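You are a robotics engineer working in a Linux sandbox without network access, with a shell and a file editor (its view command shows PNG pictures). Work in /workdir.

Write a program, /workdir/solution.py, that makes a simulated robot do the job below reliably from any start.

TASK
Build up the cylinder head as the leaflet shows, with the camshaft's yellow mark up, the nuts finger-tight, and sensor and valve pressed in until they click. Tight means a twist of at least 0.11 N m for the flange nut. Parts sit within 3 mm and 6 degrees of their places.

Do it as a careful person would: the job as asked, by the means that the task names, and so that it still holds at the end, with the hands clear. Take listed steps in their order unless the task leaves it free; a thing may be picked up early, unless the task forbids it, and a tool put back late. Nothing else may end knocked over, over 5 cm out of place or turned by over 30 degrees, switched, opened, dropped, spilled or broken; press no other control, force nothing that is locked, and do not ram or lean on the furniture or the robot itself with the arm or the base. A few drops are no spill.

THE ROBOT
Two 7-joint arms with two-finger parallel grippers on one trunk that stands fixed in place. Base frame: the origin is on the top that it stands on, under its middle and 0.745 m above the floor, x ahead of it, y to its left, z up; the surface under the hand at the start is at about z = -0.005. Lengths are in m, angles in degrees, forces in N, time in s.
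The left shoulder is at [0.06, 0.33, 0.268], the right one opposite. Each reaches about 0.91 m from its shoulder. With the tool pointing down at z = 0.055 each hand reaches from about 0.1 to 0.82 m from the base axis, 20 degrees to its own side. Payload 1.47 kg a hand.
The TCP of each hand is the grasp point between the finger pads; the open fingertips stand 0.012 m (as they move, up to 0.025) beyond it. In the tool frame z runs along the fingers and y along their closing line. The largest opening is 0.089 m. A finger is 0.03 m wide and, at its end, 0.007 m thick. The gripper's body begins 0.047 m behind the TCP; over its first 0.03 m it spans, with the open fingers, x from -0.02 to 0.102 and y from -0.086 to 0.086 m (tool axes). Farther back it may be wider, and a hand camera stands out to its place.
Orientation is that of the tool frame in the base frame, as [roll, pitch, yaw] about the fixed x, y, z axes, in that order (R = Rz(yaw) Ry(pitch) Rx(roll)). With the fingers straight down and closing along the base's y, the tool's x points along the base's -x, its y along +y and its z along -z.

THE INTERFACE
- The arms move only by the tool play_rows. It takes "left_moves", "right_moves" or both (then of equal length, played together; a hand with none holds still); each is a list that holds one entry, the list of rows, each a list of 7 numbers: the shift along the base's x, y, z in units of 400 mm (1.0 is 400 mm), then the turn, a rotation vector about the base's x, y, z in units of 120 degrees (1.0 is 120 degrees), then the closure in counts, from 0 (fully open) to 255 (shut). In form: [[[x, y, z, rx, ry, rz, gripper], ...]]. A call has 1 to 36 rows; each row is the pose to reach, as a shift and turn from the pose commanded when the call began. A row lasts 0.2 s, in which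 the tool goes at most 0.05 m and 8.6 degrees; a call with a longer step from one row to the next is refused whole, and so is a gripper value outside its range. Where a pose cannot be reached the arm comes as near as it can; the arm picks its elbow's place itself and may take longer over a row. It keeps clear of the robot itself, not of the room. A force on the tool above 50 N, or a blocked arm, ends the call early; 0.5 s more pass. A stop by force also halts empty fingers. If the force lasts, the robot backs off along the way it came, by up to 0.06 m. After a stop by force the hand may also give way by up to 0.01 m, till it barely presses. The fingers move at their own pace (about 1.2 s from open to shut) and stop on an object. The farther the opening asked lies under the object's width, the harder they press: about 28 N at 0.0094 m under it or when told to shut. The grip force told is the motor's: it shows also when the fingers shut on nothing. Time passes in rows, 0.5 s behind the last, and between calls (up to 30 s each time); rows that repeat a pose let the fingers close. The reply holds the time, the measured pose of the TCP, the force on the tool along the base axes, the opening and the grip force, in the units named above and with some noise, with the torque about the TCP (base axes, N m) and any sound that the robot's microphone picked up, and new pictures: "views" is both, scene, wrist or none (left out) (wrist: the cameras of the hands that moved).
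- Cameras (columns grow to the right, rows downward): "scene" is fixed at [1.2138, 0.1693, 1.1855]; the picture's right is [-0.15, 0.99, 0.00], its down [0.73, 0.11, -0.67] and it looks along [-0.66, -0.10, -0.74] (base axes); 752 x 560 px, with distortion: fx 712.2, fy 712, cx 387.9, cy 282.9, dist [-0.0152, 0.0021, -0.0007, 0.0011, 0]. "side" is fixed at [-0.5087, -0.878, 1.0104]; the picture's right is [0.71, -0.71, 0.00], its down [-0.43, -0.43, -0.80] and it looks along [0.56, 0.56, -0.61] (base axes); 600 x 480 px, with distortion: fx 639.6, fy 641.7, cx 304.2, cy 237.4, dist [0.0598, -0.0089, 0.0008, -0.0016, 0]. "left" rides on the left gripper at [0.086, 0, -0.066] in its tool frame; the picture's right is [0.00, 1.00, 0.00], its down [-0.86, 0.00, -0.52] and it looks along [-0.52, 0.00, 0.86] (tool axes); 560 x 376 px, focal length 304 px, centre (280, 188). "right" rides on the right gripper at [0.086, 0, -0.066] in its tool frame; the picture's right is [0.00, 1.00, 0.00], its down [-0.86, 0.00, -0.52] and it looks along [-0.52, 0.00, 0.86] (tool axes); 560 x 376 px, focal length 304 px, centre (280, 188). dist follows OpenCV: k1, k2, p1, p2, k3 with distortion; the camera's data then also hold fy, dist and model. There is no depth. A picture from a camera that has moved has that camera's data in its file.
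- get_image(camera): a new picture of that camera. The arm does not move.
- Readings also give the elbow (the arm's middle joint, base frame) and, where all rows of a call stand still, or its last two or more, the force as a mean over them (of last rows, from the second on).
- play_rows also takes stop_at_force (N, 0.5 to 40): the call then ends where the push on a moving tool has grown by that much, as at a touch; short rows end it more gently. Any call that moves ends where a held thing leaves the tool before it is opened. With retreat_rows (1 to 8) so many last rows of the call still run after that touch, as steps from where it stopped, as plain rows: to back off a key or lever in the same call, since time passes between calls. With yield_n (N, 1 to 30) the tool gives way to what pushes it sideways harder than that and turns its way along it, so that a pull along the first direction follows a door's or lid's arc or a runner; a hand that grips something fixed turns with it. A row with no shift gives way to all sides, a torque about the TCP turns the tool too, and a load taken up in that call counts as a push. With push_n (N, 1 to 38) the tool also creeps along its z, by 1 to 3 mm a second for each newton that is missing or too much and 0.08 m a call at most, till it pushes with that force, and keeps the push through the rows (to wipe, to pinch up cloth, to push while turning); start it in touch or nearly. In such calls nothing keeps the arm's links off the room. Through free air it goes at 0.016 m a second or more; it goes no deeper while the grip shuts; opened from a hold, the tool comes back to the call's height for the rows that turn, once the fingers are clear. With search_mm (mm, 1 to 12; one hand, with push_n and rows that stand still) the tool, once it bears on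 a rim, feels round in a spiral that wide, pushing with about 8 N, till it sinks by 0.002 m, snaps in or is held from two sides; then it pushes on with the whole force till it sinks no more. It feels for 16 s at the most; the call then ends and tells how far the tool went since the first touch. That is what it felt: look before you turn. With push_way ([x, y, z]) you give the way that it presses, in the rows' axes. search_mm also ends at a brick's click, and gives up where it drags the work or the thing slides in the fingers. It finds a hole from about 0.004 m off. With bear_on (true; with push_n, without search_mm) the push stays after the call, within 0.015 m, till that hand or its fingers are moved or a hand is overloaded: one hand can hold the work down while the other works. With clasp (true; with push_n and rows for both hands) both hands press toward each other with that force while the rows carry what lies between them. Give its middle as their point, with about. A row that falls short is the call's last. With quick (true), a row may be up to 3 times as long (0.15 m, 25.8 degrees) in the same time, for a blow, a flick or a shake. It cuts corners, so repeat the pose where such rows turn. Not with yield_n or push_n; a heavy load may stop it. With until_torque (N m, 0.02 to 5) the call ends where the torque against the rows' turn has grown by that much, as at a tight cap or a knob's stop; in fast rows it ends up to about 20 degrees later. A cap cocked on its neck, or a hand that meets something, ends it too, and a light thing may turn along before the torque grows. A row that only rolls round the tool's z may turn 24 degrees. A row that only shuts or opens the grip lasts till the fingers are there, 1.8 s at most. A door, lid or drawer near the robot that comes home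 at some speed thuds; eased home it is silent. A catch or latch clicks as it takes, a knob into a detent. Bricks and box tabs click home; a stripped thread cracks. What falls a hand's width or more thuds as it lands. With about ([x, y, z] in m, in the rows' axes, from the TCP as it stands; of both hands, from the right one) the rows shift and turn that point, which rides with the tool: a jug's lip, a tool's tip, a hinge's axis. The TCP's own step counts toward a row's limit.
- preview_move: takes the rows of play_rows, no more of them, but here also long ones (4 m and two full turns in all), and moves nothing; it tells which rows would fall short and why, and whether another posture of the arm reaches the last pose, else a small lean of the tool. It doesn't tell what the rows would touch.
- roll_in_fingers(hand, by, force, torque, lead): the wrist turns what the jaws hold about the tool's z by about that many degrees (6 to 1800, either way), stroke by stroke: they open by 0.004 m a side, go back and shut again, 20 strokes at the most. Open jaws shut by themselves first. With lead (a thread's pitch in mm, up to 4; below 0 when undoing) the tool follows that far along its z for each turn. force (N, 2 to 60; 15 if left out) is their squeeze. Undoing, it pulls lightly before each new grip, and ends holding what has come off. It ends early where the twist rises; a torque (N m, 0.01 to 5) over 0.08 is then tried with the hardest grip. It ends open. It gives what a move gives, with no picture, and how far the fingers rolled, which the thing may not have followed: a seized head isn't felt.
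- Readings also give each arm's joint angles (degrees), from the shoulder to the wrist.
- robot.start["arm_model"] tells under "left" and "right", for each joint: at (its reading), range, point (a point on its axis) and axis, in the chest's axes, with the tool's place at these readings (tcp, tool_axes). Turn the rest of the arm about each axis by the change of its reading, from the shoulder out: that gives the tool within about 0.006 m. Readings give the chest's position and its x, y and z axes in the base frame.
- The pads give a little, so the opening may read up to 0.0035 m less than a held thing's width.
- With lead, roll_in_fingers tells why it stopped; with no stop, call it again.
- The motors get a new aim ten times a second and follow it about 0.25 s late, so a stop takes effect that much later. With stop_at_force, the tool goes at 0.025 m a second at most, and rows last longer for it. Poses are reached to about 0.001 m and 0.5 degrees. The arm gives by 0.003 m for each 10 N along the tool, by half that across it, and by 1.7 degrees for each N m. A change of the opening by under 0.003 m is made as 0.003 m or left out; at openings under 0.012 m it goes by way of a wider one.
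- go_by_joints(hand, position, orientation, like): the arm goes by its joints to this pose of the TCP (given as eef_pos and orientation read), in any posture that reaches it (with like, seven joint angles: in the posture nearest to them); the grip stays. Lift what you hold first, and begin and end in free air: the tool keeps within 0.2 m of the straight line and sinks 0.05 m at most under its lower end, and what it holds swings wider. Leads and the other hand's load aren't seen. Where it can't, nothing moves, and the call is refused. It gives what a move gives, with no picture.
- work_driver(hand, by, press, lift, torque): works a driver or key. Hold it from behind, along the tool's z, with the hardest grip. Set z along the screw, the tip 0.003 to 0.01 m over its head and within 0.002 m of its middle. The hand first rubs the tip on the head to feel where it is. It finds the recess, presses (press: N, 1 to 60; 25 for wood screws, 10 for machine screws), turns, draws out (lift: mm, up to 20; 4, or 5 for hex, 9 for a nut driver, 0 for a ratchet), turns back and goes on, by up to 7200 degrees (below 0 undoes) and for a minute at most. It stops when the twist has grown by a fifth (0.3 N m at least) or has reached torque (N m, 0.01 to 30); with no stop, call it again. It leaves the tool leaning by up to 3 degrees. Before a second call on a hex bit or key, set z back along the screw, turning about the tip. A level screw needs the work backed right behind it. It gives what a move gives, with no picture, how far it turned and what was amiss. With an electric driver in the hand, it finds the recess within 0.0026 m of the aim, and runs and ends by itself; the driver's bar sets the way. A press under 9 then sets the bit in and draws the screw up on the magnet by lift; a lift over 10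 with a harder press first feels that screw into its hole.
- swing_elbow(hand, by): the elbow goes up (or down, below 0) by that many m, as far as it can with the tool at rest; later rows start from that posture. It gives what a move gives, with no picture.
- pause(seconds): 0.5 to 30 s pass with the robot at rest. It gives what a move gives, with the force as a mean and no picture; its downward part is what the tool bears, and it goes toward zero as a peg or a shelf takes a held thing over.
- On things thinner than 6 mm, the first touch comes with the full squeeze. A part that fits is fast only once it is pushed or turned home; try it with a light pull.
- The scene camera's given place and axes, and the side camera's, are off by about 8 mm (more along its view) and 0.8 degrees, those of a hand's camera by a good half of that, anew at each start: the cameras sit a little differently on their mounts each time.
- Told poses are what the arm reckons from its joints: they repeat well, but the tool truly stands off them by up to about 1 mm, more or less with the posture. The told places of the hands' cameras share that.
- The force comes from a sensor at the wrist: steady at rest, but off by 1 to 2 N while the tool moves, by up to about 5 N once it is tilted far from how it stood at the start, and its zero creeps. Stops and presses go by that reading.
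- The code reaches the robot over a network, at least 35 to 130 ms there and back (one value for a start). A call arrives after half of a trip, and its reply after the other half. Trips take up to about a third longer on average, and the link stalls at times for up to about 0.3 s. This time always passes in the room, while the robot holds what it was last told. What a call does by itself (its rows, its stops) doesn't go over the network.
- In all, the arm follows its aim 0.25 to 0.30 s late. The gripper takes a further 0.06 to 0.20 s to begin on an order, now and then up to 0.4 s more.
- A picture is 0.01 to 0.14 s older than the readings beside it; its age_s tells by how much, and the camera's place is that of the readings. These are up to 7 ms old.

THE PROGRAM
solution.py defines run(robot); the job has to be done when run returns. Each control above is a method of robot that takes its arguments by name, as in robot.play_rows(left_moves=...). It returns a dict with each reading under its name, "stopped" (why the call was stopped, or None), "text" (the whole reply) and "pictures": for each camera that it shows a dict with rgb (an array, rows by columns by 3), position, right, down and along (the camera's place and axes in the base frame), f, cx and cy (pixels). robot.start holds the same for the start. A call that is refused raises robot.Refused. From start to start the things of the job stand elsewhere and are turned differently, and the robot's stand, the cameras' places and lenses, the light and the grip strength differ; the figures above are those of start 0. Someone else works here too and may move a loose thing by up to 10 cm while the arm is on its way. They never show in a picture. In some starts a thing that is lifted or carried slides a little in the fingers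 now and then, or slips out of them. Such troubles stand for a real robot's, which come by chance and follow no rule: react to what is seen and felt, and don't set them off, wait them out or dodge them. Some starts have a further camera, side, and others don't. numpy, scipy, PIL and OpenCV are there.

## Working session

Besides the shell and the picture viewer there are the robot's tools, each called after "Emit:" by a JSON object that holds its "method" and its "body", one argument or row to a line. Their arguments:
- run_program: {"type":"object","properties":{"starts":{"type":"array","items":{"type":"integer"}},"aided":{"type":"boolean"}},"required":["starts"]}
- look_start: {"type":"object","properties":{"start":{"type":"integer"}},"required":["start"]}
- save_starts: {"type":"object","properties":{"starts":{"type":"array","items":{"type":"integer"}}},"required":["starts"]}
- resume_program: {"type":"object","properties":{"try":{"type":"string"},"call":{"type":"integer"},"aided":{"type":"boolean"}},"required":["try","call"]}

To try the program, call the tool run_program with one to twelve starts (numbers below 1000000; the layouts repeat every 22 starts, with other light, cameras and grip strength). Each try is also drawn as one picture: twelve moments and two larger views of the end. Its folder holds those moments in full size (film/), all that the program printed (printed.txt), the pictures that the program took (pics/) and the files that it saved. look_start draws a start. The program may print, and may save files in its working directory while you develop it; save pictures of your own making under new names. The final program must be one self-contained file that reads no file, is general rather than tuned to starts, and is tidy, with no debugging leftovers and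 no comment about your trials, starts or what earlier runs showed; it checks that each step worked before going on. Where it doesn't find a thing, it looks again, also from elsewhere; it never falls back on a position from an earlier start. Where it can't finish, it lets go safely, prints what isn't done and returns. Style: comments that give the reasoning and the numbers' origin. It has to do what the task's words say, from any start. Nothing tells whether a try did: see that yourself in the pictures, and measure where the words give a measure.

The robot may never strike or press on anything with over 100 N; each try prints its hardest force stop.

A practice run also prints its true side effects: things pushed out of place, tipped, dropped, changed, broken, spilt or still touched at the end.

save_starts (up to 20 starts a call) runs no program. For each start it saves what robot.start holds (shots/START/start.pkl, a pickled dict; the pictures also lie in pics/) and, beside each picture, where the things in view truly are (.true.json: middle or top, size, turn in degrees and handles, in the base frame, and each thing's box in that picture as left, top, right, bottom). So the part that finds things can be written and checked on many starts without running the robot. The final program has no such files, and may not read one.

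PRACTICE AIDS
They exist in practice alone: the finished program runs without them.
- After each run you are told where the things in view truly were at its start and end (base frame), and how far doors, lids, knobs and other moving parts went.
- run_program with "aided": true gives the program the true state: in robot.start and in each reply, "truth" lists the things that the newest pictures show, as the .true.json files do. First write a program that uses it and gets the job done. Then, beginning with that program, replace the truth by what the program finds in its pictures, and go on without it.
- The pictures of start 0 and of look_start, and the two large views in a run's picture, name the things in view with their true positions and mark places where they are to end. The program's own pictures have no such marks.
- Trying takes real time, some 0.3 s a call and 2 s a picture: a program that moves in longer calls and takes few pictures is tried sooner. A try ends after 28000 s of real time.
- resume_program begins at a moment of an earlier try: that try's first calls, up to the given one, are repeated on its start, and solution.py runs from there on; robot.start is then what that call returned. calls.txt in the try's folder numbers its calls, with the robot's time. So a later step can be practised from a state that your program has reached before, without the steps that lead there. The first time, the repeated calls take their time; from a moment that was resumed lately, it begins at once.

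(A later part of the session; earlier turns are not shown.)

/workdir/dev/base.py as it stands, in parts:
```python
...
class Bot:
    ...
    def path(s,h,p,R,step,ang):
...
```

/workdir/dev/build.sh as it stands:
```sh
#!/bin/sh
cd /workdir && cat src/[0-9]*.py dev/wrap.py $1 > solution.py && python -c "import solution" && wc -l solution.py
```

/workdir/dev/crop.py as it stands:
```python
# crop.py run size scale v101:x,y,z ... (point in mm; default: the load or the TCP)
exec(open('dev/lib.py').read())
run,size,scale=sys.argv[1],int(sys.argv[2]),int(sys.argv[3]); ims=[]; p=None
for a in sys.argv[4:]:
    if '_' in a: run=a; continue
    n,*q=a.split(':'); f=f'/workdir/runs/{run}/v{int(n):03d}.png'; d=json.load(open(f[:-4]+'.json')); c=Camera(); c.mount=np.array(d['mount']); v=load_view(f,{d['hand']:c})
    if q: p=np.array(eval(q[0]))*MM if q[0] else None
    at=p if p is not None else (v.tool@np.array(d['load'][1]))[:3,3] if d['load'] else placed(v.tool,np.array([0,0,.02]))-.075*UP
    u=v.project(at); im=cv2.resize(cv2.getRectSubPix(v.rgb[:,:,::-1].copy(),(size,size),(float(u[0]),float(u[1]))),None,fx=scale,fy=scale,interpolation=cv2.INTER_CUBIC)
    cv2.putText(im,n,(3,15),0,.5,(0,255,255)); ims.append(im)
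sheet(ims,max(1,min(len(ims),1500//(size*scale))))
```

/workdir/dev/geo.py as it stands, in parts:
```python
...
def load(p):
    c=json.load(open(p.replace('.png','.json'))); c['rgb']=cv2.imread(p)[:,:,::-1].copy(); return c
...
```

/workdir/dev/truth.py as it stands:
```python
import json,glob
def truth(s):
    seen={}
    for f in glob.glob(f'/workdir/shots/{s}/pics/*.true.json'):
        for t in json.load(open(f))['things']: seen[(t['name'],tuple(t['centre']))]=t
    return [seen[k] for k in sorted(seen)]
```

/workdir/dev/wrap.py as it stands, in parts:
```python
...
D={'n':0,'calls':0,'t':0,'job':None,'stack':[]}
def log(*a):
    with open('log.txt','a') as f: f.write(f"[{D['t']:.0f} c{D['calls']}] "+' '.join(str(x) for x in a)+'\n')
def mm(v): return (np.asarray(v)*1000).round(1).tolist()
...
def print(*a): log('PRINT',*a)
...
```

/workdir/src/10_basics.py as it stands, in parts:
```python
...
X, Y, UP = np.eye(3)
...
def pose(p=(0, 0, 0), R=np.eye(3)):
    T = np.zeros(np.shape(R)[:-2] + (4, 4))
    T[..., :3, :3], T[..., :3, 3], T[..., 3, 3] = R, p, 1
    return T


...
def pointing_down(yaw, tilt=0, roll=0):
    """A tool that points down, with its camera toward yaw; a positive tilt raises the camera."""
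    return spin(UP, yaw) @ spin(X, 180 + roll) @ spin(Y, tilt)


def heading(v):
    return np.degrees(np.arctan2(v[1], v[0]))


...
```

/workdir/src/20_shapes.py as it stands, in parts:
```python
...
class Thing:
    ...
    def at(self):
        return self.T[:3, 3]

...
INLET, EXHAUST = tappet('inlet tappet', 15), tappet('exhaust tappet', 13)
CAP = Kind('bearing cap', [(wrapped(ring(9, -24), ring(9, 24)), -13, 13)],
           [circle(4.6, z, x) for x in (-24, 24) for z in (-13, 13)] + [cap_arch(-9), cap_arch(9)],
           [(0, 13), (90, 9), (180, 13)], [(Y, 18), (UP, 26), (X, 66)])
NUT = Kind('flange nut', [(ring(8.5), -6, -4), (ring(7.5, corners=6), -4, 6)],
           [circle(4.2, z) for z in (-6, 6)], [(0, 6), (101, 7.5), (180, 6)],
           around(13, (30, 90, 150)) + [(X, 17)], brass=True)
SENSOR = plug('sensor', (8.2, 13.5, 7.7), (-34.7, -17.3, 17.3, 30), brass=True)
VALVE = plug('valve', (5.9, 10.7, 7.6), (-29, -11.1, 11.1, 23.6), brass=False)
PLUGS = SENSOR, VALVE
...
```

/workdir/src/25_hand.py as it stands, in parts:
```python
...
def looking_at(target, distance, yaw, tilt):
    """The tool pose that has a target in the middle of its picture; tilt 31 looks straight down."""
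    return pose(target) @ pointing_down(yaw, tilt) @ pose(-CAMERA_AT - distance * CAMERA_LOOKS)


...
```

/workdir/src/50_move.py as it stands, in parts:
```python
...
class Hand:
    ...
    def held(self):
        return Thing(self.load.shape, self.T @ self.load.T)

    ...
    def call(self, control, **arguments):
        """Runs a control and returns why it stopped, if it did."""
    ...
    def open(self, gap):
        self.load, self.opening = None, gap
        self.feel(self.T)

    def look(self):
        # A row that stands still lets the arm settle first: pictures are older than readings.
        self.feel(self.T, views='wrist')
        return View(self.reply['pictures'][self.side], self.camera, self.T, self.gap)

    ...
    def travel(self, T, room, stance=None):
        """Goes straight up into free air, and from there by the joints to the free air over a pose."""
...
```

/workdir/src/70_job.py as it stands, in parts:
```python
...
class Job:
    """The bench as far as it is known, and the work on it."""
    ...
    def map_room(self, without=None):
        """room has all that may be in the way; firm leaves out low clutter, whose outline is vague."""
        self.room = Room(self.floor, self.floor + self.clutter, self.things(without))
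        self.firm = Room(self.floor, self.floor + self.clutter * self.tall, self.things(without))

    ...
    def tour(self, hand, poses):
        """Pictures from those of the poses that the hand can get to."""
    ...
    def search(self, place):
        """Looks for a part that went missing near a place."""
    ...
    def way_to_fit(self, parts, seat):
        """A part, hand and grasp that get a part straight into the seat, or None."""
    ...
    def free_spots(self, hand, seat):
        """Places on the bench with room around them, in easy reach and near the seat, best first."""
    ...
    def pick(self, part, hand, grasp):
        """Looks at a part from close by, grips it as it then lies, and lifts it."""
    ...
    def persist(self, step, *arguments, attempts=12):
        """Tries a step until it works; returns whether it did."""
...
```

```bash
cd /workdir; ls shots | tr '\n' ' '; python - <<'E'
import json,sys,glob,os
sys.path.insert(0,'dev')
from truth import truth
for s in sorted(map(int,os.listdir('shots'))):
    odd=[(t['name'],t['centre'],t.get('tilt')) for t in truth(s) if t.get('tilt',0)>5]
    if odd: print(s,odd)
for n in (0,31,32,33,37,43,44,45,46):
    d=json.load(open(f'runs/034_start18/v{n:03d}.json'))
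    print(n,[(t['centre'],t['yaw'],t['tilt']) for t in d['truth'] if t['name']=='inlet tappet'])
for r in sorted(glob.glob('runs/0[23]*')):
    fs=sorted(glob.glob(r+'/v*.json'))
    if not fs: continue
    d=json.load(open(fs[-1]))
    if d.get('truth'): print(r,[(t['name'],t['centre'],t['tilt']) for t in d['truth'] if t['tilt']>3])
E
timeout 100 python dev/crop.py 034_start18 100 3 32:333,346,12 37:395,349,12 40:515,119,12 43:394,290,12 46:194,408,12 38: 41: 44: 45: 47:
```

```text
0 1 10 1000 11 12 123456 13 14 15 16 17 18 19 2 20 21 22 23 3 4 44 45 5 6 7 8 9 0 [([0.395, 0.35, 0.006], -49.0, 0), ([0.333, 0.346, 0.006], -43.0, 0), ([0.515, 0.118, 0.006], 82.0, 0), ([0.194, 0.408, 0.006], 80.0, 0)]
31 [([0.395, 0.35, 0.006], -49.0, 0), ([0.333, 0.346, 0.006], -43.0, 0), ([0.515, 0.118, 0.006], 82.0, 0), ([0.194, 0.408, 0.006], 80.0, 0)]
32 [([0.395, 0.35, 0.006], -49.0, 0), ([0.333, 0.346, 0.006], -43.0, 0), ([0.515, 0.118, 0.006], 82.0, 0), ([0.194, 0.408, 0.006], 80.0, 0)]
33 [([0.395, 0.35, 0.006], -49.0, 0), ([0.394, 0.29, 0.006], 136.0, 180), ([0.515, 0.118, 0.006], 82.0, 0), ([0.194, 0.408, 0.006], 80.0, 0)]
37 [([0.395, 0.35, 0.006], -49.0, 0), ([0.394, 0.29, 0.006], 136.0, 180), ([0.515, 0.118, 0.006], 82.0, 0), ([0.194, 0.408, 0.006], 80.0, 0)]
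43 [([0.403, -0.079, 0.104], -104.0, 0), ([0.394, 0.29, 0.006], 136.0, 180), ([0.402, -0.043, 0.104], -7.0, 0), ([0.194, 0.408, 0.006], 80.0, 0)]
44 [([0.403, -0.079, 0.104], -104.0, 0), ([0.393, 0.29, 0.045], 136.0, 180), ([0.402, -0.043, 0.104], -7.0, 0), ([0.194, 0.408, 0.006], 80.0, 0)]
45 [([0.403, -0.079, 0.104], -104.0, 0), ([0.399, 0.088, 0.178], -163.0, 180), ([0.402, -0.043, 0.104], -7.0, 0), ([0.194, 0.408, 0.006], 80.0, 0)]
46 [([0.403, -0.079, 0.104], -104.0, 0), ([0.398, 0.087, 0.104], -163.0, 180), ([0.402, -0.043, 0.104], -7.0, 0), ([0.194, 0.408, 0.006], 80.0, 0)]
runs/025_start1 [('camshaft', [0.383, 0.084, 0.18], 34)]
runs/025_start10 [('camshaft', [0.427, 0.206, 0.131], 39)]
runs/025_start5 []
runs/025_start7 []
runs/027_start10 [('camshaft', [0.207, 0.176, 0.015], 5)]
runs/028_start10 [('camshaft', [0.21, 0.178, 0.053], 6)]
runs/029_start0 []
runs/029_start12 [('camshaft', [0.189, -0.116, 0.015], 4)]
runs/029_start13 [('exhaust tappet', [0.259, 0.162, 0.01], 90), ('camshaft', [0.176, -0.179, 0.017], 4)]
runs/029_start14 []
runs/029_start17 [('inlet tappet', [0.237, 0.347, 0.011], 180)]
runs/029_start18 [('inlet tappet', [2.408, -1.862, -0.732], 90)]
runs/029_start19 []
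runs/029_start20 [('camshaft', [0.122, -0.004, 0.011], 4)]
runs/029_start21 [('exhaust tappet', [0.13, 0.733, 0.006], 90)]
runs/029_start4 []
runs/029_start8 []
runs/029_start9 []
runs/034_start12 []
runs/034_start14 []
runs/034_start18 [('inlet tappet', [0.398, 0.087, 0.104], 180), ('flange nut', [0.323, -0.061, 0.0], 95)]
runs/034_start9 []
```

View /workdir/v/m.png

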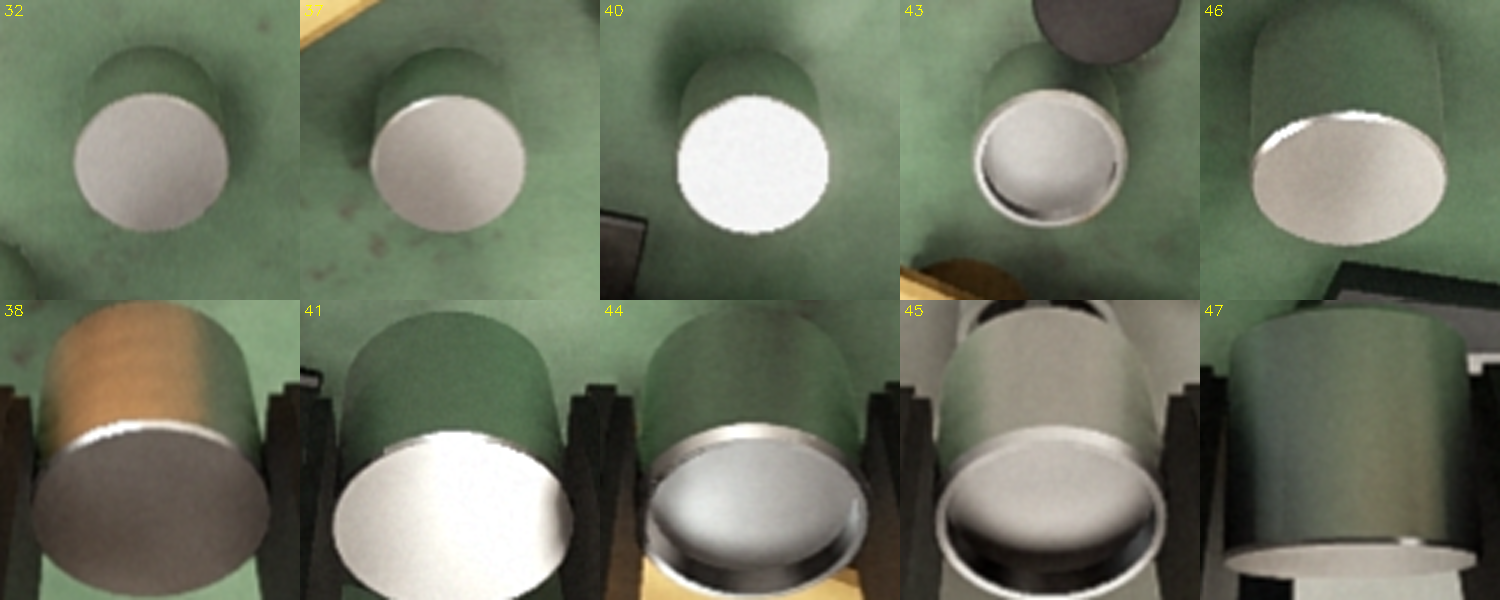

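```bash
cd /workdir
cat > dev/x35.py <<'E'

def _run(robot):
    job=D['job']=Job(robot); job.persist(job.begin,attempts=2)
    rng=np.random.default_rng(int(abs(job.head.at[0])*1e6)); t0=D['t']
    for kind in (NUT,CAP,EXHAUST,INLET,VALVE,SENSOR,NUT,CAP,EXHAUST,INLET,NUT):
        if D['t']-t0>800: break
        seat=next(s for s in job.seats if s.shape is kind)
        try:
            parts=[p for p in job.loose if p.shape is kind and not hasattr(p,'used')]
            way=job.way_to_fit(parts,seat)
            if not way: log('no way',kind.name); continue
            part,hand,grasp=way; job.pick(*way); job.map_room()
            spot=job.free_spots(hand,seat)[0]
            tilt=0 if kind in PLUGS else rng.uniform(25,60); roll=rng.uniform(20,45) if kind is CAP else 0
            T=pose(spot+UP*rng.uniform(.09,.13))@pointing_down(heading(spot-hand.arm.shoulder),tilt,roll)
            hand.travel(T,job.room); at=hand.held.at
            before=[t['centre'] for t in (hand.look(),hand.reply['truth'])[1] if t['name']==kind.name]
            hand.open(.06); hand.call('pause',seconds=3)
            old=list(job.loose); job.search(at)
            new=[p for p in job.loose if p not in old]
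            for p in new: p.used=1
            hand=job.at_work
            moved=[t for t in hand.reply['truth'] if t['name']==kind.name and all(math.dist(t['centre'],c)>.003 for c in before)]
            place=np.array(moved[0]['centre']) if moved else new[0].at if new else None
            log('DROP',kind.name,mm(at),'true',[(t['centre'],t['yaw'],t['tilt']) for t in moved],'found',[(mm(p.at),round(p.T[2,2],2)) for p in new])
            if place is None or place[2]<-.05: continue
            job.map_room(); y0=heading(place-hand.arm.shoulder)+rng.uniform(-20,20)
            views=job.tour(hand,[looking_at(place,.17,y0+a,0)@pose(-.015*X) for a in(-135,-45,45,135)])
            with open('drops.jsonl','a') as f: f.write(json.dumps(dict(kind=kind.name,at=at.tolist(),place=place.tolist(),true=moved,found=[p.T.tolist() for p in new],views=[v.name for v in views]))+'\n')
        except (Failed,robot.Refused) as e:
            log('PRINT',e.args[0],mm(e.args[1]) if len(e.args)>1 else '')
            for h in job.hands:
                if h.load: h.open(.06)
            try: h=job.at_work; h.call('pause',seconds=3); h.look(); log('  truth',[(t['centre'],t['tilt']) for t in h.reply['truth'] if t['name']==kind.name])
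            except Exception: pass
E
dev/build.sh dev/x35.py
```

```text
1920 solution.py
```

Emit:
{"method": "run_program", "body": {
  "starts": [0,1,2,3,4,7,8,10,11,13,17,20],
  "aided": true
}}

```text
start 0: the program ran to its end; ended at 627 s after 345 calls; force stops 0; side effects: none; picture: runs/035_start0/film.png
truly, at the start (base frame, m): exhaust tappet middle [0.234, 0.34, 0.008], turned -69.0 degrees; inlet tappet middle [0.353, 0.438, 0.008], turned -10.0 degrees; inlet tappet middle [0.509, 0.204, 0.008], turned 87.0 degrees; exhaust tappet middle [0.29, 0.315, 0.008], turned 175.0 degrees; exhaust tappet middle [0.259, 0.554, 0.008], turned -17.0 degrees; inlet tappet middle [0.538, 0.354, 0.008], turned 62.0 degrees; inlet tappet middle [0.244, 0.266, 0.008], turned 120.0 degrees; exhaust tappet middle [0.243, 0.401, 0.008], turned -116.0 degrees; camshaft middle [0.108, 0.014, 0.034], turned -96.0 degrees; bearing cap middle [0.505, -0.094, 0.008], turned 160.0 degrees; bearing cap middle [0.176, -0.196, 0.008], turned 164.0 degrees; bearing cap middle [0.241, -0.265, 0.008], turned -153.0 degrees; flange nut middle [0.439, -0.03, 0.001], turned -34.0 degrees; flange nut middle [0.352, -0.484, 0.001], turned -48.0 degrees; flange nut middle [0.17, -0.403, 0.001], turned 45.0 degrees; flange nut middle [0.299, -0.314, 0.001], turned -20.0 degrees
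truly, at the end (base frame, m):

start 1: the program ran to its end; ended at 642 s after 359 calls; force stops 0; side effects: none; picture: runs/035_start1/film.png
truly, at the start (base frame, m): exhaust tappet middle [0.526, -0.007, 0.005], turned -27.0 degrees; inlet tappet middle [0.388, 0.398, 0.005], turned -88.0 degrees; inlet tappet middle [0.637, 0.174, 0.005], turned 163.0 degrees; exhaust tappet middle [0.401, 0.553, 0.005], turned -21.0 degrees; exhaust tappet middle [0.585, 0.325, 0.005], turned 105.0 degrees; inlet tappet middle [0.356, 0.615, 0.005], turned 144.0 degrees; inlet tappet middle [0.271, 0.369, 0.005], turned -42.0 degrees; exhaust tappet middle [0.393, 0.501, 0.005], turned 104.0 degrees; camshaft middle [0.14, 0.092, 0.012], turned -94.0 degrees; bearing cap middle [0.24, -0.167, 0.005], turned -109.0 degrees; bearing cap middle [0.156, -0.225, 0.005], turned -153.0 degrees; bearing cap middle [0.379, -0.223, 0.005], turned -160.0 degrees; flange nut middle [0.263, -0.382, -0.002], turned -67.0 degrees; flange nut middle [0.398, -0.32, -0.002], turned 157.0 degrees; flange nut middle [0.023, -0.231, -0.002], turned 62.0 degrees; flange nut middle [0.26, 0.104, -0.002], turned -41.0 degrees
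truly, at the end (base frame, m): exhaust tappet middle [0.495, 0.047, 0.005], turned -82.0 degrees; inlet tappet middle [0.388, 0.398, 0.005], turned -88.0 degrees; inlet tappet middle [0.638, 0.175, 0.005], turned 162.0 degrees; exhaust tappet middle [0.391, 0.545, 0.005], turned -20.0 degrees; exhaust tappet middle [0.585, 0.325, 0.005], turned 105.0 degrees; inlet tappet middle [0.315, 0.625, 0.007], turned 76.0 degrees; inlet tappet middle [0.379, -0.358, 0.007], turned -20.0 degrees; exhaust tappet middle [0.393, 0.501, 0.005], turned 104.0 degrees; camshaft middle [0.14, 0.092, 0.012], turned -94.0 degrees; bearing cap middle [0.242, -0.154, 0.005], turned -101.0 degrees; bearing cap middle [0.156, -0.225, 0.005], turned -153.0 degrees; bearing cap middle [0.591, 0.209, 0.001], turned 23.0 degrees; flange nut middle [0.263, -0.382, -0.002], turned -67.0 degrees; flange nut middle [0.415, -0.368, -0.002], turned -107.0 degrees; flange nut middle [0.023, -0.231, -0.002], turned 62.0 degrees; flange nut middle [0.208, 0.173, -0.001], turned 70.0 degrees

start 2: the program ran to its end; ended at 528 s after 312 calls; force stops 0; side effects: none; picture: runs/035_start2/film.png
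truly, at the start (base frame, m): exhaust tappet middle [0.287, 0.274, 0.005], turned -43.0 degrees; inlet tappet middle [0.543, 0.318, 0.005], turned 33.0 degrees; inlet tappet middle [0.417, 0.49, 0.005], turned -31.0 degrees; exhaust tappet middle [0.316, 0.093, 0.005], turned 89.0 degrees; exhaust tappet middle [0.34, 0.585, 0.005], turned 145.0 degrees; inlet tappet middle [0.311, 0.344, 0.005], turned -153.0 degrees; inlet tappet middle [0.102, 0.505, 0.005], turned -49.0 degrees; exhaust tappet middle [0.542, 0.48, 0.005], turned 169.0 degrees; camshaft middle [0.136, -0.015, 0.013], turned 79.0 degrees; bearing cap middle [0.396, -0.235, 0.005], turned 101.0 degrees; bearing cap middle [0.366, -0.122, 0.005], turned -63.0 degrees; bearing cap middle [0.424, -0.341, 0.005], turned -107.0 degrees; flange nut middle [0.261, -0.275, -0.002], turned -96.0 degrees; flange nut middle [0.229, -0.028, -0.002], turned 108.0 degrees; flange nut middle [0.563, -0.02, -0.002], turned 127.0 degrees; flange nut middle [0.179, -0.047, -0.002], turned -70.0 degrees
truly, at the end (base frame, m): exhaust tappet middle [0.242, 0.276, 0.005], turned -93.0 degrees; inlet tappet middle [0.543, 0.318, 0.005], turned 33.0 degrees; inlet tappet middle [0.373, 0.49, 0.007], turned -91.0 degrees; exhaust tappet middle [0.316, 0.093, 0.005], turned 89.0 degrees; exhaust tappet middle [0.566, 0.203, 0.005], turned -153.0 degrees; inlet tappet middle [0.102, 0.505, 0.005], turned -49.0 degrees; exhaust tappet middle [0.542, 0.48, 0.005], turned 169.0 degrees; camshaft middle [0.136, -0.015, 0.013], turned 79.0 degrees; bearing cap middle [0.436, -0.332, 0.001], turned -57.0 degrees; bearing cap middle [0.366, -0.122, 0.005], turned -63.0 degrees; bearing cap middle [0.539, -0.254, 0.001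], turned -176.0 degrees; flange nut middle [0.261, -0.275, -0.002], turned -96.0 degrees; flange nut middle [0.221, -0.069, -0.002], turned -113.0 degrees; flange nut middle [0.538, 0.012, 0.0], turned -53.0 degrees; flange nut middle [0.179, -0.047, -0.002], turned -70.0 degrees; flange nut middle [0.305, -0.068, -0.002], turned -86.0 degrees

start 3: the program ran to its end; ended at 643 s after 357 calls; force stops 0; side effects: none; picture: runs/035_start3/film.png
truly, at the start (base frame, m): exhaust tappet middle [0.332, 0.46, 0.008], turned 111.0 degrees; inlet tappet middle [0.434, 0.089, 0.008], turned 177.0 degrees; inlet tappet middle [0.55, 0.368, 0.008], turned -46.0 degrees; exhaust tappet middle [0.147, 0.163, 0.008], turned 32.0 degrees; exhaust tappet middle [0.567, 0.236, 0.008], turned -116.0 degrees; inlet tappet middle [0.509, 0.16, 0.008], turned 80.0 degrees; inlet tappet middle [0.073, 0.246, 0.008], turned 109.0 degrees; exhaust tappet middle [0.354, 0.389, 0.008], turned -59.0 degrees; camshaft middle [0.242, 0.055, 0.034], turned -94.0 degrees; bearing cap middle [0.362, -0.311, 0.008], turned 71.0 degrees; bearing cap middle [0.334, -0.462, 0.008], turned -12.0 degrees; bearing cap middle [0.155, -0.259, 0.008], turned 62.0 degrees; flange nut middle [0.085, -0.155, 0.001], turned 10.0 degrees; flange nut middle [0.237, -0.424, 0.001], turned -54.0 degrees; flange nut middle [0.231, -0.231, 0.001], turned 177.0 degrees; flange nut middle [0.302, -0.253, 0.001], turned -108.0 degrees
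truly, at the end (base frame, m):

start 4: the program ran to its end; ended at 545 s after 298 calls; force stops 0; side effects: none; picture: runs/035_start4/film.png
truly, at the start (base frame, m): exhaust tappet middle [0.443, 0.486, 0.01], turned -101.0 degrees; inlet tappet middle [0.281, 0.142, 0.01], turned 2.0 degrees; inlet tappet middle [0.184, 0.388, 0.01], turned -166.0 degrees; exhaust tappet middle [0.342, 0.438, 0.01], turned -62.0 degrees; exhaust tappet middle [0.26, 0.47, 0.01], turned -146.0 degrees; inlet tappet middle [0.551, 0.205, 0.01], turned -151.0 degrees; inlet tappet middle [0.51, 0.304, 0.01], turned -61.0 degrees; exhaust tappet middle [0.387, 0.387, 0.01], turned 160.0 degrees; camshaft middle [0.205, 0.082, 0.037], turned -90.0 degrees; bearing cap middle [0.512, 0.055, 0.01], turned 11.0 degrees; bearing cap middle [0.353, -0.18, 0.01], turned -16.0 degrees; bearing cap middle [0.231, -0.355, 0.01], turned -74.0 degrees; flange nut middle [0.338, -0.367, 0.003], turned 109.0 degrees; flange nut middle [0.156, -0.161, 0.003], turned -81.0 degrees; flange nut middle [0.433, -0.214, 0.003], turned 35.0 degrees; flange nut middle [0.498, -0.213, 0.003], turned 160.0 degrees
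truly, at the end (base frame, m): exhaust tappet middle [0.443, 0.486, 0.01], turned -101.0 degrees; inlet tappet middle [0.281, 0.142, 0.01], turned 2.0 degrees; inlet tappet middle [0.184, 0.388, 0.01], turned -166.0 degrees; exhaust tappet middle [0.324, 0.418, 0.01], turned -42.0 degrees; exhaust tappet middle [0.26, 0.47, 0.01], turned -146.0 degrees; inlet tappet middle [0.668, 0.18, 0.012], turned -78.0 degrees; inlet tappet middle [0.51, 0.304, 0.01], turned -62.0 degrees; exhaust tappet middle [0.311, -0.174, 0.01], turned 106.0 degrees; camshaft middle [0.205, 0.082, 0.037], turned -90.0 degrees; bearing cap middle [0.512, 0.055, 0.01], turned 11.0 degrees; bearing cap middle [0.379, -0.141, 0.01], turned -38.0 degrees; bearing cap middle [0.231, -0.355, 0.01], turned -74.0 degrees; flange nut middle [0.341, -0.366, 0.003], turned 114.0 degrees; flange nut middle [0.156, -0.161, 0.003], turned -81.0 degrees; flange nut middle [0.433, -0.214, 0.003], turned 35.0 degrees; flange nut middle [0.498, -0.213, 0.003], turned 160.0 degrees

start 7: the program ran to its end; ended at 614 s after 363 calls; force stops 0; side effects: none; picture: runs/035_start7/film.png
truly, at the start (base frame, m): exhaust tappet middle [0.331, 0.164, 0.007], turned -78.0 degrees; inlet tappet middle [0.56, 0.316, 0.007], turned -39.0 degrees; inlet tappet middle [0.242, 0.366, 0.007], turned 150.0 degrees; exhaust tappet middle [0.498, 0.169, 0.007], turned -121.0 degrees; exhaust tappet middle [0.301, 0.414, 0.007], turned 25.0 degrees; inlet tappet middle [0.493, 0.035, 0.007], turned -15.0 degrees; inlet tappet middle [0.126, 0.216, 0.007], turned 61.0 degrees; exhaust tappet middle [0.548, 0.182, 0.007], turned 10.0 degrees; camshaft middle [0.232, -0.029, 0.034], turned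 -93.0 degrees; bearing cap middle [0.52, -0.036, 0.007], turned -69.0 degrees; bearing cap middle [0.45, -0.292, 0.007], turned -163.0 degrees; bearing cap middle [0.485, -0.554, 0.007], turned -3.0 degrees; flange nut middle [0.317, -0.293, 0.0], turned -20.0 degrees; flange nut middle [0.286, -0.341, 0.0], turned -161.0 degrees; flange nut middle [0.394, -0.481, 0.0], turned 143.0 degrees; flange nut middle [0.388, -0.297, 0.0], turned 119.0 degrees
truly, at the end (base frame, m):

start 8: the program ran to its end; ended at 504 s after 297 calls; force stops 0; side effects: none; picture: runs/035_start8/film.png
truly, at the start (base frame, m): exhaust tappet middle [0.154, -0.051, 0.006], turned 91.0 degrees; inlet tappet middle [0.442, 0.533, 0.006], turned -52.0 degrees; inlet tappet middle [0.218, 0.542, 0.006], turned 90.0 degrees; exhaust tappet middle [0.299, 0.478, 0.006], turned 35.0 degrees; exhaust tappet middle [0.137, 0.241, 0.006], turned 81.0 degrees; inlet tappet middle [0.585, 0.126, 0.006], turned 110.0 degrees; inlet tappet middle [0.304, 0.306, 0.006], turned -118.0 degrees; exhaust tappet middle [0.171, 0.591, 0.006], turned -114.0 degrees; camshaft middle [0.221, 0.157, 0.032], turned -83.0 degrees; bearing cap middle [0.18, -0.253, 0.006], turned -9.0 degrees; bearing cap middle [0.141, -0.133, 0.006], turned -102.0 degrees; bearing cap middle [0.434, -0.361, 0.006], turned 120.0 degrees; flange nut middle [0.24, -0.108, -0.001], turned -82.0 degrees; flange nut middle [0.493, -0.124, -0.001], turned 144.0 degrees; flange nut middle [0.216, -0.179, -0.001], turned 69.0 degrees; flange nut middle [0.466, 0.03, -0.001], turned -156.0 degrees
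truly, at the end (base frame, m):

start 10: the program ran to its end; ended at 466 s after 267 calls; force stops 0; side effects: none; picture: runs/035_start10/film.png
truly, at the start (base frame, m): exhaust tappet middle [0.295, 0.627, 0.007], turned -23.0 degrees; inlet tappet middle [0.342, 0.419, 0.007], turned -39.0 degrees; inlet tappet middle [0.498, 0.227, 0.007], turned -167.0 degrees; exhaust tappet middle [0.606, 0.192, 0.007], turned -35.0 degrees; exhaust tappet middle [0.654, 0.469, 0.007], turned 23.0 degrees; inlet tappet middle [0.394, 0.629, 0.007], turned -144.0 degrees; inlet tappet middle [0.199, 0.534, 0.007], turned -77.0 degrees; exhaust tappet middle [0.542, 0.545, 0.007], turned -64.0 degrees; camshaft middle [0.211, 0.176, 0.014], turned -101.0 degrees; bearing cap middle [0.284, -0.292, 0.007], turned -111.0 degrees; bearing cap middle [0.541, 0.136, 0.007], turned -59.0 degrees; bearing cap middle [0.383, -0.082, 0.007], turned 170.0 degrees; flange nut middle [0.314, -0.161, 0.0], turned 149.0 degrees; flange nut middle [0.305, -0.05, 0.0], turned -174.0 degrees; flange nut middle [0.536, 0.031, 0.0], turned -3.0 degrees; flange nut middle [0.121, -0.024, 0.0], turned -173.0 degrees
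truly, at the end (base frame, m): exhaust tappet middle [0.304, 0.636, 0.007], turned -24.0 degrees; inlet tappet middle [0.369, 0.419, 0.009], turned -89.0 degrees; inlet tappet middle [0.498, 0.227, 0.007], turned -167.0 degrees; exhaust tappet middle [0.606, 0.192, 0.007], turned -35.0 degrees; exhaust tappet middle [0.654, 0.469, 0.007], turned 23.0 degrees; inlet tappet middle [0.394, 0.629, 0.007], turned -144.0 degrees; inlet tappet middle [0.225, 0.542, 0.009], turned -73.0 degrees; exhaust tappet middle [0.545, 0.547, 0.007], turned -67.0 degrees; camshaft middle [0.211, 0.176, 0.015], turned -101.0 degrees; bearing cap middle [0.269, -0.257, 0.007], turned -102.0 degrees; bearing cap middle [0.541, 0.136, 0.007], turned -59.0 degrees; bearing cap middle [0.383, -0.082, 0.007], turned 170.0 degrees; flange nut middle [0.328, -0.14, 0.0], turned 100.0 degrees; flange nut middle [0.23, -0.186, 0.002], turned -92.0 degrees; flange nut middle [0.536, 0.031, 0.0], turned -3.0 degrees; flange nut middle [0.121, -0.024, 0.0], turned -173.0 degrees

start 11: the program ran to its end; ended at 576 s after 326 calls; force stops 0; side effects: none; picture: runs/035_start11/film.png
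truly, at the start (base frame, m): exhaust tappet middle [0.566, 0.224, 0.011], turned 1.0 degrees; inlet tappet middle [0.216, 0.263, 0.011], turned 71.0 degrees; inlet tappet middle [0.326, 0.264, 0.011], turned 24.0 degrees; exhaust tappet middle [0.562, 0.016, 0.011], turned -19.0 degrees; exhaust tappet middle [0.452, 0.341, 0.011], turned -43.0 degrees; inlet tappet middle [0.531, 0.087, 0.011], turned 14.0 degrees; inlet tappet middle [0.347, 0.082, 0.011], turned -104.0 degrees; exhaust tappet middle [0.268, 0.051, 0.011], turned 107.0 degrees; camshaft middle [0.158, 0.041, 0.018], turned -80.0 degrees; bearing cap middle [0.453, -0.539, 0.011], turned -3.0 degrees; bearing cap middle [0.102, -0.239, 0.011], turned -132.0 degrees; bearing cap middle [0.204, -0.315, 0.011], turned 97.0 degrees; flange nut middle [0.524, -0.159, 0.004], turned -104.0 degrees; flange nut middle [0.51, -0.349, 0.004], turned 97.0 degrees; flange nut middle [0.348, -0.421, 0.004], turned -141.0 degrees; flange nut middle [0.357, -0.36, 0.004], turned 155.0 degrees
truly, at the end (base frame, m): exhaust tappet middle [0.566, 0.224, 0.011], turned 1.0 degrees; inlet tappet middle [0.216, 0.263, 0.011], turned 71.0 degrees; inlet tappet middle [0.279, 0.225, 0.011], turned -124.0 degrees; exhaust tappet middle [0.575, -0.508, 0.011], turned -79.0 degrees; exhaust tappet middle [0.452, 0.341, 0.011], turned -43.0 degrees; inlet tappet middle [0.531, 0.087, 0.011], turned 14.0 degrees; inlet tappet middle [0.389, 0.09, 0.011], turned -115.0 degrees; exhaust tappet middle [0.277, 0.019, 0.011], turned 108.0 degrees; camshaft middle [0.158, 0.041, 0.018], turned -80.0 degrees; bearing cap middle [0.542, -0.576, 0.007], turned -138.0 degrees; bearing cap middle [0.102, -0.239, 0.011],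 turned -132.0 degrees; bearing cap middle [0.204, -0.315, 0.011], turned 97.0 degrees; flange nut middle [0.524, -0.159, 0.004], turned -104.0 degrees; flange nut middle [0.51, -0.349, 0.004], turned 97.0 degrees; flange nut middle [0.326, -0.414, 0.004], turned -145.0 degrees; flange nut middle [0.357, -0.36, 0.004], turned 155.0 degrees

start 13: the program ran to its end; ended at 645 s after 349 calls; force stops 0; side effects: none; picture: runs/035_start13/film.png
truly, at the start (base frame, m): exhaust tappet middle [0.255, 0.189, 0.01], turned -97.0 degrees; inlet tappet middle [0.498, 0.005, 0.01], turned 45.0 degrees; inlet tappet middle [0.579, 0.085, 0.01], turned -75.0 degrees; exhaust tappet middle [0.08, 0.188, 0.01], turned -10.0 degrees; exhaust tappet middle [0.244, 0.306, 0.01], turned 52.0 degrees; inlet tappet middle [0.502, 0.108, 0.01], turned -111.0 degrees; inlet tappet middle [0.293, 0.428, 0.01], turned 37.0 degrees; exhaust tappet middle [0.162, 0.127, 0.01], turned 108.0 degrees; camshaft middle [0.176, -0.179, 0.017], turned 87.0 degrees; bearing cap middle [0.464, -0.245, 0.01], turned -136.0 degrees; bearing cap middle [0.366, -0.237, 0.01], turned 117.0 degrees; bearing cap middle [0.397, -0.356, 0.01], turned 151.0 degrees; flange nut middle [0.32, -0.434, 0.003], turned 63.0 degrees; flange nut middle [0.308, -0.348, 0.003], turned -101.0 degrees; flange nut middle [0.21, -0.277, 0.003], turned 83.0 degrees; flange nut middle [0.223, -0.329, 0.003], turned -61.0 degrees
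truly, at the end (base frame, m): exhaust tappet middle [0.254, 0.161, 0.01], turned 178.0 degrees; inlet tappet middle [0.498, 0.005, 0.01], turned 45.0 degrees; inlet tappet middle [0.579, 0.085, 0.01], turned -75.0 degrees; exhaust tappet middle [0.08, 0.188, 0.01], turned -10.0 degrees; exhaust tappet middle [0.244, 0.306, 0.01], turned 52.0 degrees; inlet tappet middle [0.517, 0.13, 0.01], turned -103.0 degrees; inlet tappet middle [0.293, 0.428, 0.01], turned 43.0 degrees; exhaust tappet middle [0.421, -0.448, 0.01], turned 136.0 degrees; camshaft middle [0.176, -0.179, 0.017], turned 87.0 degrees; bearing cap middle [0.464, -0.245, 0.01], turned -136.0 degrees; bearing cap middle [0.366, -0.237, 0.01], turned 117.0 degrees; bearing cap middle [0.665, 0.037, 0.01], turned 133.0 degrees; flange nut middle [0.32, -0.434, 0.003], turned 63.0 degrees; flange nut middle [0.351, -0.293, 0.003], turned -94.0 degrees; flange nut middle [0.575, 0.33, 0.004], turned -166.0 degrees; flange nut middle [0.223, -0.329, 0.003], turned -61.0 degrees

start 17: the program ran to its end; ended at 433 s after 250 calls; force stops 0; side effects: none; picture: runs/035_start17/film.png
truly, at the start (base frame, m): exhaust tappet middle [0.323, 0.364, 0.011], turned 175.0 degrees; inlet tappet middle [0.448, -0.057, 0.011], turned 0.0 degrees; inlet tappet middle [0.28, 0.412, 0.011], turned 9.0 degrees; exhaust tappet middle [0.317, 0.286, 0.011], turned 49.0 degrees; exhaust tappet middle [0.423, 0.439, 0.011], turned 123.0 degrees; inlet tappet middle [0.341, 0.541, 0.011], turned -25.0 degrees; inlet tappet middle [0.357, 0.425, 0.011], turned 147.0 degrees; exhaust tappet middle [0.15, 0.351, 0.011], turned 171.0 degrees; camshaft middle [0.202, 0.081, 0.037], turned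 -96.0 degrees; bearing cap middle [0.099, -0.2, 0.011], turned 167.0 degrees; bearing cap middle [0.227, -0.286, 0.011], turned 177.0 degrees; bearing cap middle [0.376, -0.2, 0.011], turned -109.0 degrees; flange nut middle [0.417, -0.45, 0.004], turned -118.0 degrees; flange nut middle [0.381, -0.258, 0.004], turned -155.0 degrees; flange nut middle [0.306, -0.233, 0.004], turned -61.0 degrees; flange nut middle [0.327, -0.5, 0.004], turned 94.0 degrees
truly, at the end (base frame, m): exhaust tappet middle [0.323, 0.364, 0.011], turned 175.0 degrees; inlet tappet middle [0.448, -0.057, 0.011], turned 0.0 degrees; inlet tappet middle [0.28, 0.412, 0.011], turned 9.0 degrees; exhaust tappet middle [0.286, 0.28, 0.011], turned 100.0 degrees; exhaust tappet middle [0.541, 0.096, 0.011], turned -4.0 degrees; inlet tappet middle [0.314, 0.536, 0.011], turned -31.0 degrees; inlet tappet middle [0.432, 0.426, 0.011], turned 141.0 degrees; exhaust tappet middle [0.15, 0.351, 0.011], turned 171.0 degrees; camshaft middle [0.202, 0.081, 0.037], turned -96.0 degrees; bearing cap middle [0.099, -0.2, 0.011], turned 167.0 degrees; bearing cap middle [0.335, -0.292, 0.007], turned -3.0 degrees; bearing cap middle [0.376, -0.2, 0.011], turned -109.0 degrees; flange nut middle [0.452, -0.437, 0.005], turned 93.0 degrees; flange nut middle [0.366, -0.234, 0.004], turned -88.0 degrees; flange nut middle [0.306, -0.233, 0.004], turned -61.0 degrees; flange nut middle [0.327, -0.5, 0.004], turned 94.0 degrees

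start 20: the program ran to its end; ended at 645 s after 374 calls; force stops 0; side effects: none; picture: runs/035_start20/film.png
truly, at the start (base frame, m): exhaust tappet middle [0.168, 0.415, 0.003], turned -165.0 degrees; inlet tappet middle [0.401, 0.361, 0.003], turned 147.0 degrees; inlet tappet middle [0.538, 0.505, 0.003], turned -95.0 degrees; exhaust tappet middle [0.394, 0.559, 0.003], turned 151.0 degrees; exhaust tappet middle [0.4, 0.612, 0.003], turned 63.0 degrees; inlet tappet middle [0.284, 0.414, 0.003], turned 20.0 degrees; inlet tappet middle [0.347, 0.466, 0.003], turned 126.0 degrees; camshaft middle [0.122, -0.004, 0.011], turned -96.0 degrees; bearing cap middle [0.159, -0.276, 0.004], turned 51.0 degrees; bearing cap middle [0.344, -0.346, 0.004], turned -61.0 degrees; bearing cap middle [0.234, -0.004, 0.004], turned 35.0 degrees; flange nut middle [0.231, -0.117, -0.004], turned -23.0 degrees; flange nut middle [0.214, -0.216, -0.004], turned -61.0 degrees; flange nut middle [0.342, -0.208, -0.004], turned 48.0 degrees; flange nut middle [0.433, -0.076, -0.004], turned -165.0 degrees; flange nut middle [0.297, -0.085, -0.004], turned 80.0 degrees
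truly, at the end (base frame, m): exhaust tappet middle [0.168, 0.415, 0.003], turned -165.0 degrees; inlet tappet middle [0.401, 0.361, 0.003], turned 147.0 degrees; inlet tappet middle [0.561, 0.418, 0.003], turned 148.0 degrees; exhaust tappet middle [0.354, 0.544, 0.003], turned 112.0 degrees; exhaust tappet middle [0.406, -0.091, 0.003], turned 152.0 degrees; inlet tappet middle [0.327, 0.409, 0.003], turned 26.0 degrees; inlet tappet middle [0.347, 0.466, 0.003], turned 126.0 degrees; exhaust tappet middle [0.274, 0.225, 0.003], turned -13.0 degrees; camshaft middle [0.122, -0.004, 0.011], turned -96.0 degrees; bearing cap middle [0.159, -0.276, 0.004], turned 51.0 degrees; bearing cap middle [0.344, -0.347, 0.004], turned -60.0 degrees; bearing cap middle [0.643, 0.096, 0.0], turned -148.0 degrees; flange nut middle [0.231, -0.117, -0.004], turned -23.0 degrees; flange nut middle [0.214, -0.216, -0.004], turned -61.0 degrees; flange nut middle [0.342, -0.208, -0.004], turned 48.0 degrees; flange nut middle [0.641, 0.293, -0.004], turned 150.0 degrees
```

```bash
cd /workdir; for s in 0 1 2 3 4 7 8 10 11 13 17 20; do echo "== $s"; grep 'DROP\|PRINT\|no way' runs/035_start$s/log.txt | sed 's/np.float64//g; s/^\[[0-9]* c[0-9]*\] //' | cut -c1-150 | awk '{if($0 ~ /^PRINT|no way/) printf "%s; ", substr($0,1,45); else print}'; echo; done | cut -c1-400 | head -90
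```

```text
== 0
   refused go_by_joints it found no way there; DROP flange nut [480.4, 32.9, 97.8] true [([0.664, 0.011, 0.002], -103.0, 92)] found []
PRINT the bearing cap lies otherwise than it ; PRINT the place is out of reach ; DROP inlet tappet [481.7, 31.8, 67.9] true [] found [([536.4, 5.1, 8.5], (1.0)), ([290.7, 84.0, 107.0], (1.0))]
no way valve; DROP sensor [467.3, 438.9, 239.6] true [] found []
PRINT the place is out of reach ; DROP bearing cap [480.2, 457.7, 69.9] true [] found [([513.7, 447.7, 4.5], (0.0)), ([376.5, 325.1, 1.5], (1.0))]
PRINT the place is out of reach ; DROP inlet tappet [521.7, 155.8, 70.1] true [] found [([374.2, 280.6, 1.5], (1.0)), ([483.1, 100.9, 8.5], (1.0))]
PRINT the place is out of reach ; 
== 1
PRINT the place is out of reach ; DROP bearing cap [553.5, 142.1, 78.8] true [([0.591, 0.209, 0.001], 23.0, 90)] found [([591.2, 209.8, 1.0], (0.0))]
PRINT the place is out of reach ; PRINT the place is out of reach ; DROP valve [508.0, 518.9, 74.2] true [] found [([391.3, 545.1, 5.0], (1.0)), ([312.7, 624.2, 5.0], (1.0)), ([420.4, 482.9, 2.7], (0.0))]
PRINT the sensor lies otherwise than it seeme; PRINT the place is out of reach ; PRINT the place is out of reach ; DROP exhaust tappet [562.7, 72.6, 90.9] true [([0.495, 0.047, 0.005], -82.0, 90)] found [([495.3, 46.7, 5.0], (1.0))]
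   refused go_by_joints it found no way there; DROP inlet tappet [359.5, -215.3, 135.9] true [([0.379, -0.358, 0.007], -20.0, 90)] found [([240.6, -152.7, 5.0], (1.0)), ([379.3, -357.0, 7.0], (0.0)
PRINT the flange nut is not where it was seen; 
== 2
PRINT the fingers did not meet the flange nut; DROP bearing cap [483.3, -309.5, 151.0] true [([0.539, -0.254, 0.001], -176.0, 90)] found [([337.9, -261.1, -1.4], (1.0)), ([539.1, -253.7, 1.6], (0.0
DROP exhaust tappet [602.4, 114.5, 72.2] true [([0.566, 0.203, 0.005], -153.0, 180)] found [([567.1, 202.6, 5.6], (1.0))]
PRINT the place is out of reach ; no way valve; PRINT something is in the way of the hand ; PRINT the place is out of reach ; PRINT the place is out of reach ; PRINT the place is out of reach ; PRINT the place is out of reach ; PRINT the place is out of reach ; 
== 3
PRINT the place is out of reach ; DROP bearing cap [517.8, -18.0, 135.3] true [([0.61, 0.041, 0.004], 162.0, 90)] found [([611.0, 40.2, 4.5], (0.0))]
PRINT the place is out of reach ; PRINT the place is out of reach ; no way valve; no way sensor; PRINT the place is out of reach ; PRINT the place is out of reach ; DROP exhaust tappet [516.0, -45.1, 77.1] true [([0.671, -0.157, 0.011], 115.0, 180)] found [([671.5, -156.9, 8.5], (1.0))]
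DROP inlet tappet [517.8, -47.2, 85.6] true [] found [([604.9, -89.3, 8.5], (1.0)), ([355.0, -300.3, 8.5], (1.0))]
DROP flange nut [519.6, -34.9, 94.5] true [] found []

== 4
PRINT the place is out of reach ; PRINT the place is out of reach ;    refused go_by_joints it found no way there; DROP exhaust tappet [399.7, -215.8, 164.2] true [([0.311, -0.174, 0.01], 106.0, 0)] found [([311.3, -174.2, 10.3], (1.0)), ([379.4, -141.1, 10.3], (1.
DROP inlet tappet [562.8, 155.0, 97.9] true [([0.668, 0.18, 0.012], -78.0, 90)] found [([759.7, -61.9, 12.3], (0.0))]
PRINT the fingers did not meet the valve as e; no way sensor; PRINT the place is out of reach ; no way bearing cap; PRINT the place is out of reach ; PRINT the place is out of reach ; PRINT the flange nut lies otherwise than it s; 
== 7
PRINT the place is out of reach ; DROP bearing cap [372.4, -564.7, 213.2] true [([0.426, -0.601, 0.003], -70.0, 90)] found [([425.6, -601.5, 3.7], (0.0))]
PRINT the place is out of reach ; PRINT the place is out of reach ; DROP valve [346.3, -398.8, 85.2] true [] found [([530.7, -153.0, 0.7], (1.0)), ([398.2, -406.3, 5.4], (0.0))]
no way sensor; PRINT the fingers did not meet the flange nut; DROP bearing cap [325.5, -561.4, 214.6] true [([0.462, -0.375, 0.007], -176.0, 180)] found [([461.8, -374.9, 7.7], (1.0)), ([374.6, -355.0, 0.7], (1.0
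DROP exhaust tappet [483.2, 402.6, 66.2] true [([0.418, 0.326, 0.007], -69.0, 180)] found [([418.4, 326.4, 7.7], (1.0)), ([307.3, 159.5, 7.7], (1.0))]
PRINT the place is out of reach ; PRINT the place is out of reach ; 
== 8
PRINT the place is out of reach ; PRINT the bearing cap slipped out of the fing; DROP exhaust tappet [524.8, 320.0, 79.9] true [([0.578, 0.347, 0.006], -6.0, 180)] found [([578.6, 346.7, 6.5], (1.0)), ([400.4, 380.4, -0.5], (1.0))]
PRINT the place is out of reach ; no way valve; no way sensor; PRINT the place is out of reach ; DROP bearing cap [565.9, 248.7, 71.5] true [] found [([620.8, 198.2, 6.5], (1.0))]
PRINT the place is out of reach ; PRINT the place is out of reach ; PRINT the place is out of reach ; 
== 10
DROP flange nut [234.1, -89.7, 82.9] true [([0.23, -0.186, 0.002], -92.0, 100)] found [([230.0, -186.5, 2.1], (-0.19))]
PRINT the bearing cap lies otherwise than it ; PRINT the place is out of reach ; PRINT the place is out of reach ; no way valve; PRINT the sensor lies otherwise than it seeme; PRINT the place is out of reach ; PRINT the place is out of reach ; PRINT the place is out of reach ; PRINT the place is out of reach ; PRINT the place is out of reach ; 
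== 11
PRINT the place is out of reach ; DROP bearing cap [450.6, -474.4, 84.4] true [([0.542, -0.576, 0.007], -138.0, 90)] found [([458.9, -431.7, 4.2], (-1.0)), ([542.7, -575.8, 7.2], (0.0)
DROP exhaust tappet [442.8, -526.2, 93.9] true [([0.575, -0.508, 0.011], -79.0, 90)] found [([575.1, -509.9, 11.2], (1.0))]
PRINT the place is out of reach ; DROP valve [346.3, 557.8, 91.5] true [] found [([341.2, 554.6, 8.9], (0.0))]
no way sensor; PRINT the place is out of reach ; no way bearing cap; PRINT the place is out of reach ; PRINT the place is out of reach ; PRINT the place is out of reach ; 
== 13
PRINT the fingers did not meet the flange nut; DROP bearing cap [555.4, -59.5, 204.9] true [([0.665, 0.037, 0.01], 133.0, 0)] found [([664.5, 37.5, 10.0], (-1.0))]
PRINT the exhaust tappet slipped out of the f; PRINT the place is out of reach ; no way valve; DROP sensor [389.5, -519.1, 246.3] true [] found [([351.6, -294.1, 3.0], (1.0)), ([314.8, -474.5, 10.5], (0.0))]
DROP flange nut [481.1, 361.2, 102.5] true [([0.575, 0.33, 0.004], -166.0, 95)] found [([294.0, 428.0, 10.0], (1.0)), ([254.6, 161.4, 10.0], (0.0)), (
no way bearing cap; DROP exhaust tappet [441.6, -526.1, 83.7] true [([0.421, -0.448, 0.01], 136.0, 180)] found [([421.1, -447.7, 10.0], (1.0))]
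PRINT the place is out of reach ; PRINT the place is out of reach ; 
== 17
PRINT the place is out of reach ; PRINT the place is out of reach ; DROP exhaust tappet [520.7, 73.1, 69.1] true [([0.541, 0.096, 0.011], -4.0, 90)] found [([543.4, 95.2, 11.0], (1.0)), ([402.1, 261.2, 4.0], (1.0)), ([
PRINT the place is out of reach ; no way valve; no way sensor; PRINT the place is out of reach ; no way bearing cap; PRINT the place is out of reach ; PRINT the fingers did not meet the inlet tapp; PRINT the place is out of reach ; 
== 20
DROP flange nut [560.8, 238.2, 74.5] true [([0.641, 0.293, -0.004], 150.0, 0)] found [([641.0, 293.6, -3.0], (1.0))]
PRINT the place is out of reach ; DROP exhaust tappet [398.8, -133.9, 144.1] true [([0.406, -0.091, 0.003], 152.0, 180)] found [([406.1, -91.1, 4.0], (1.0)), ([344.8, -345.9, 4.0], (1.
PRINT the place is out of reach ; DROP valve [545.3, 281.0, 60.3] true [] found [([561.4, 417.5, 4.0], (1.0)), ([526.0, 278.8, 1.7], (0.0))]
no way sensor; PRINT the place is out of reach ; DROP bearing cap [568.6, 169.2, 83.1] true [([0.643, 0.096, 0.0], -148.0, 90)] found [([643.3, 95.0, 0.0], (0.0))]
PRINT the place is out of reach ; PRINT the place is out of reach ; PRINT the place is out of reach ; 
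```

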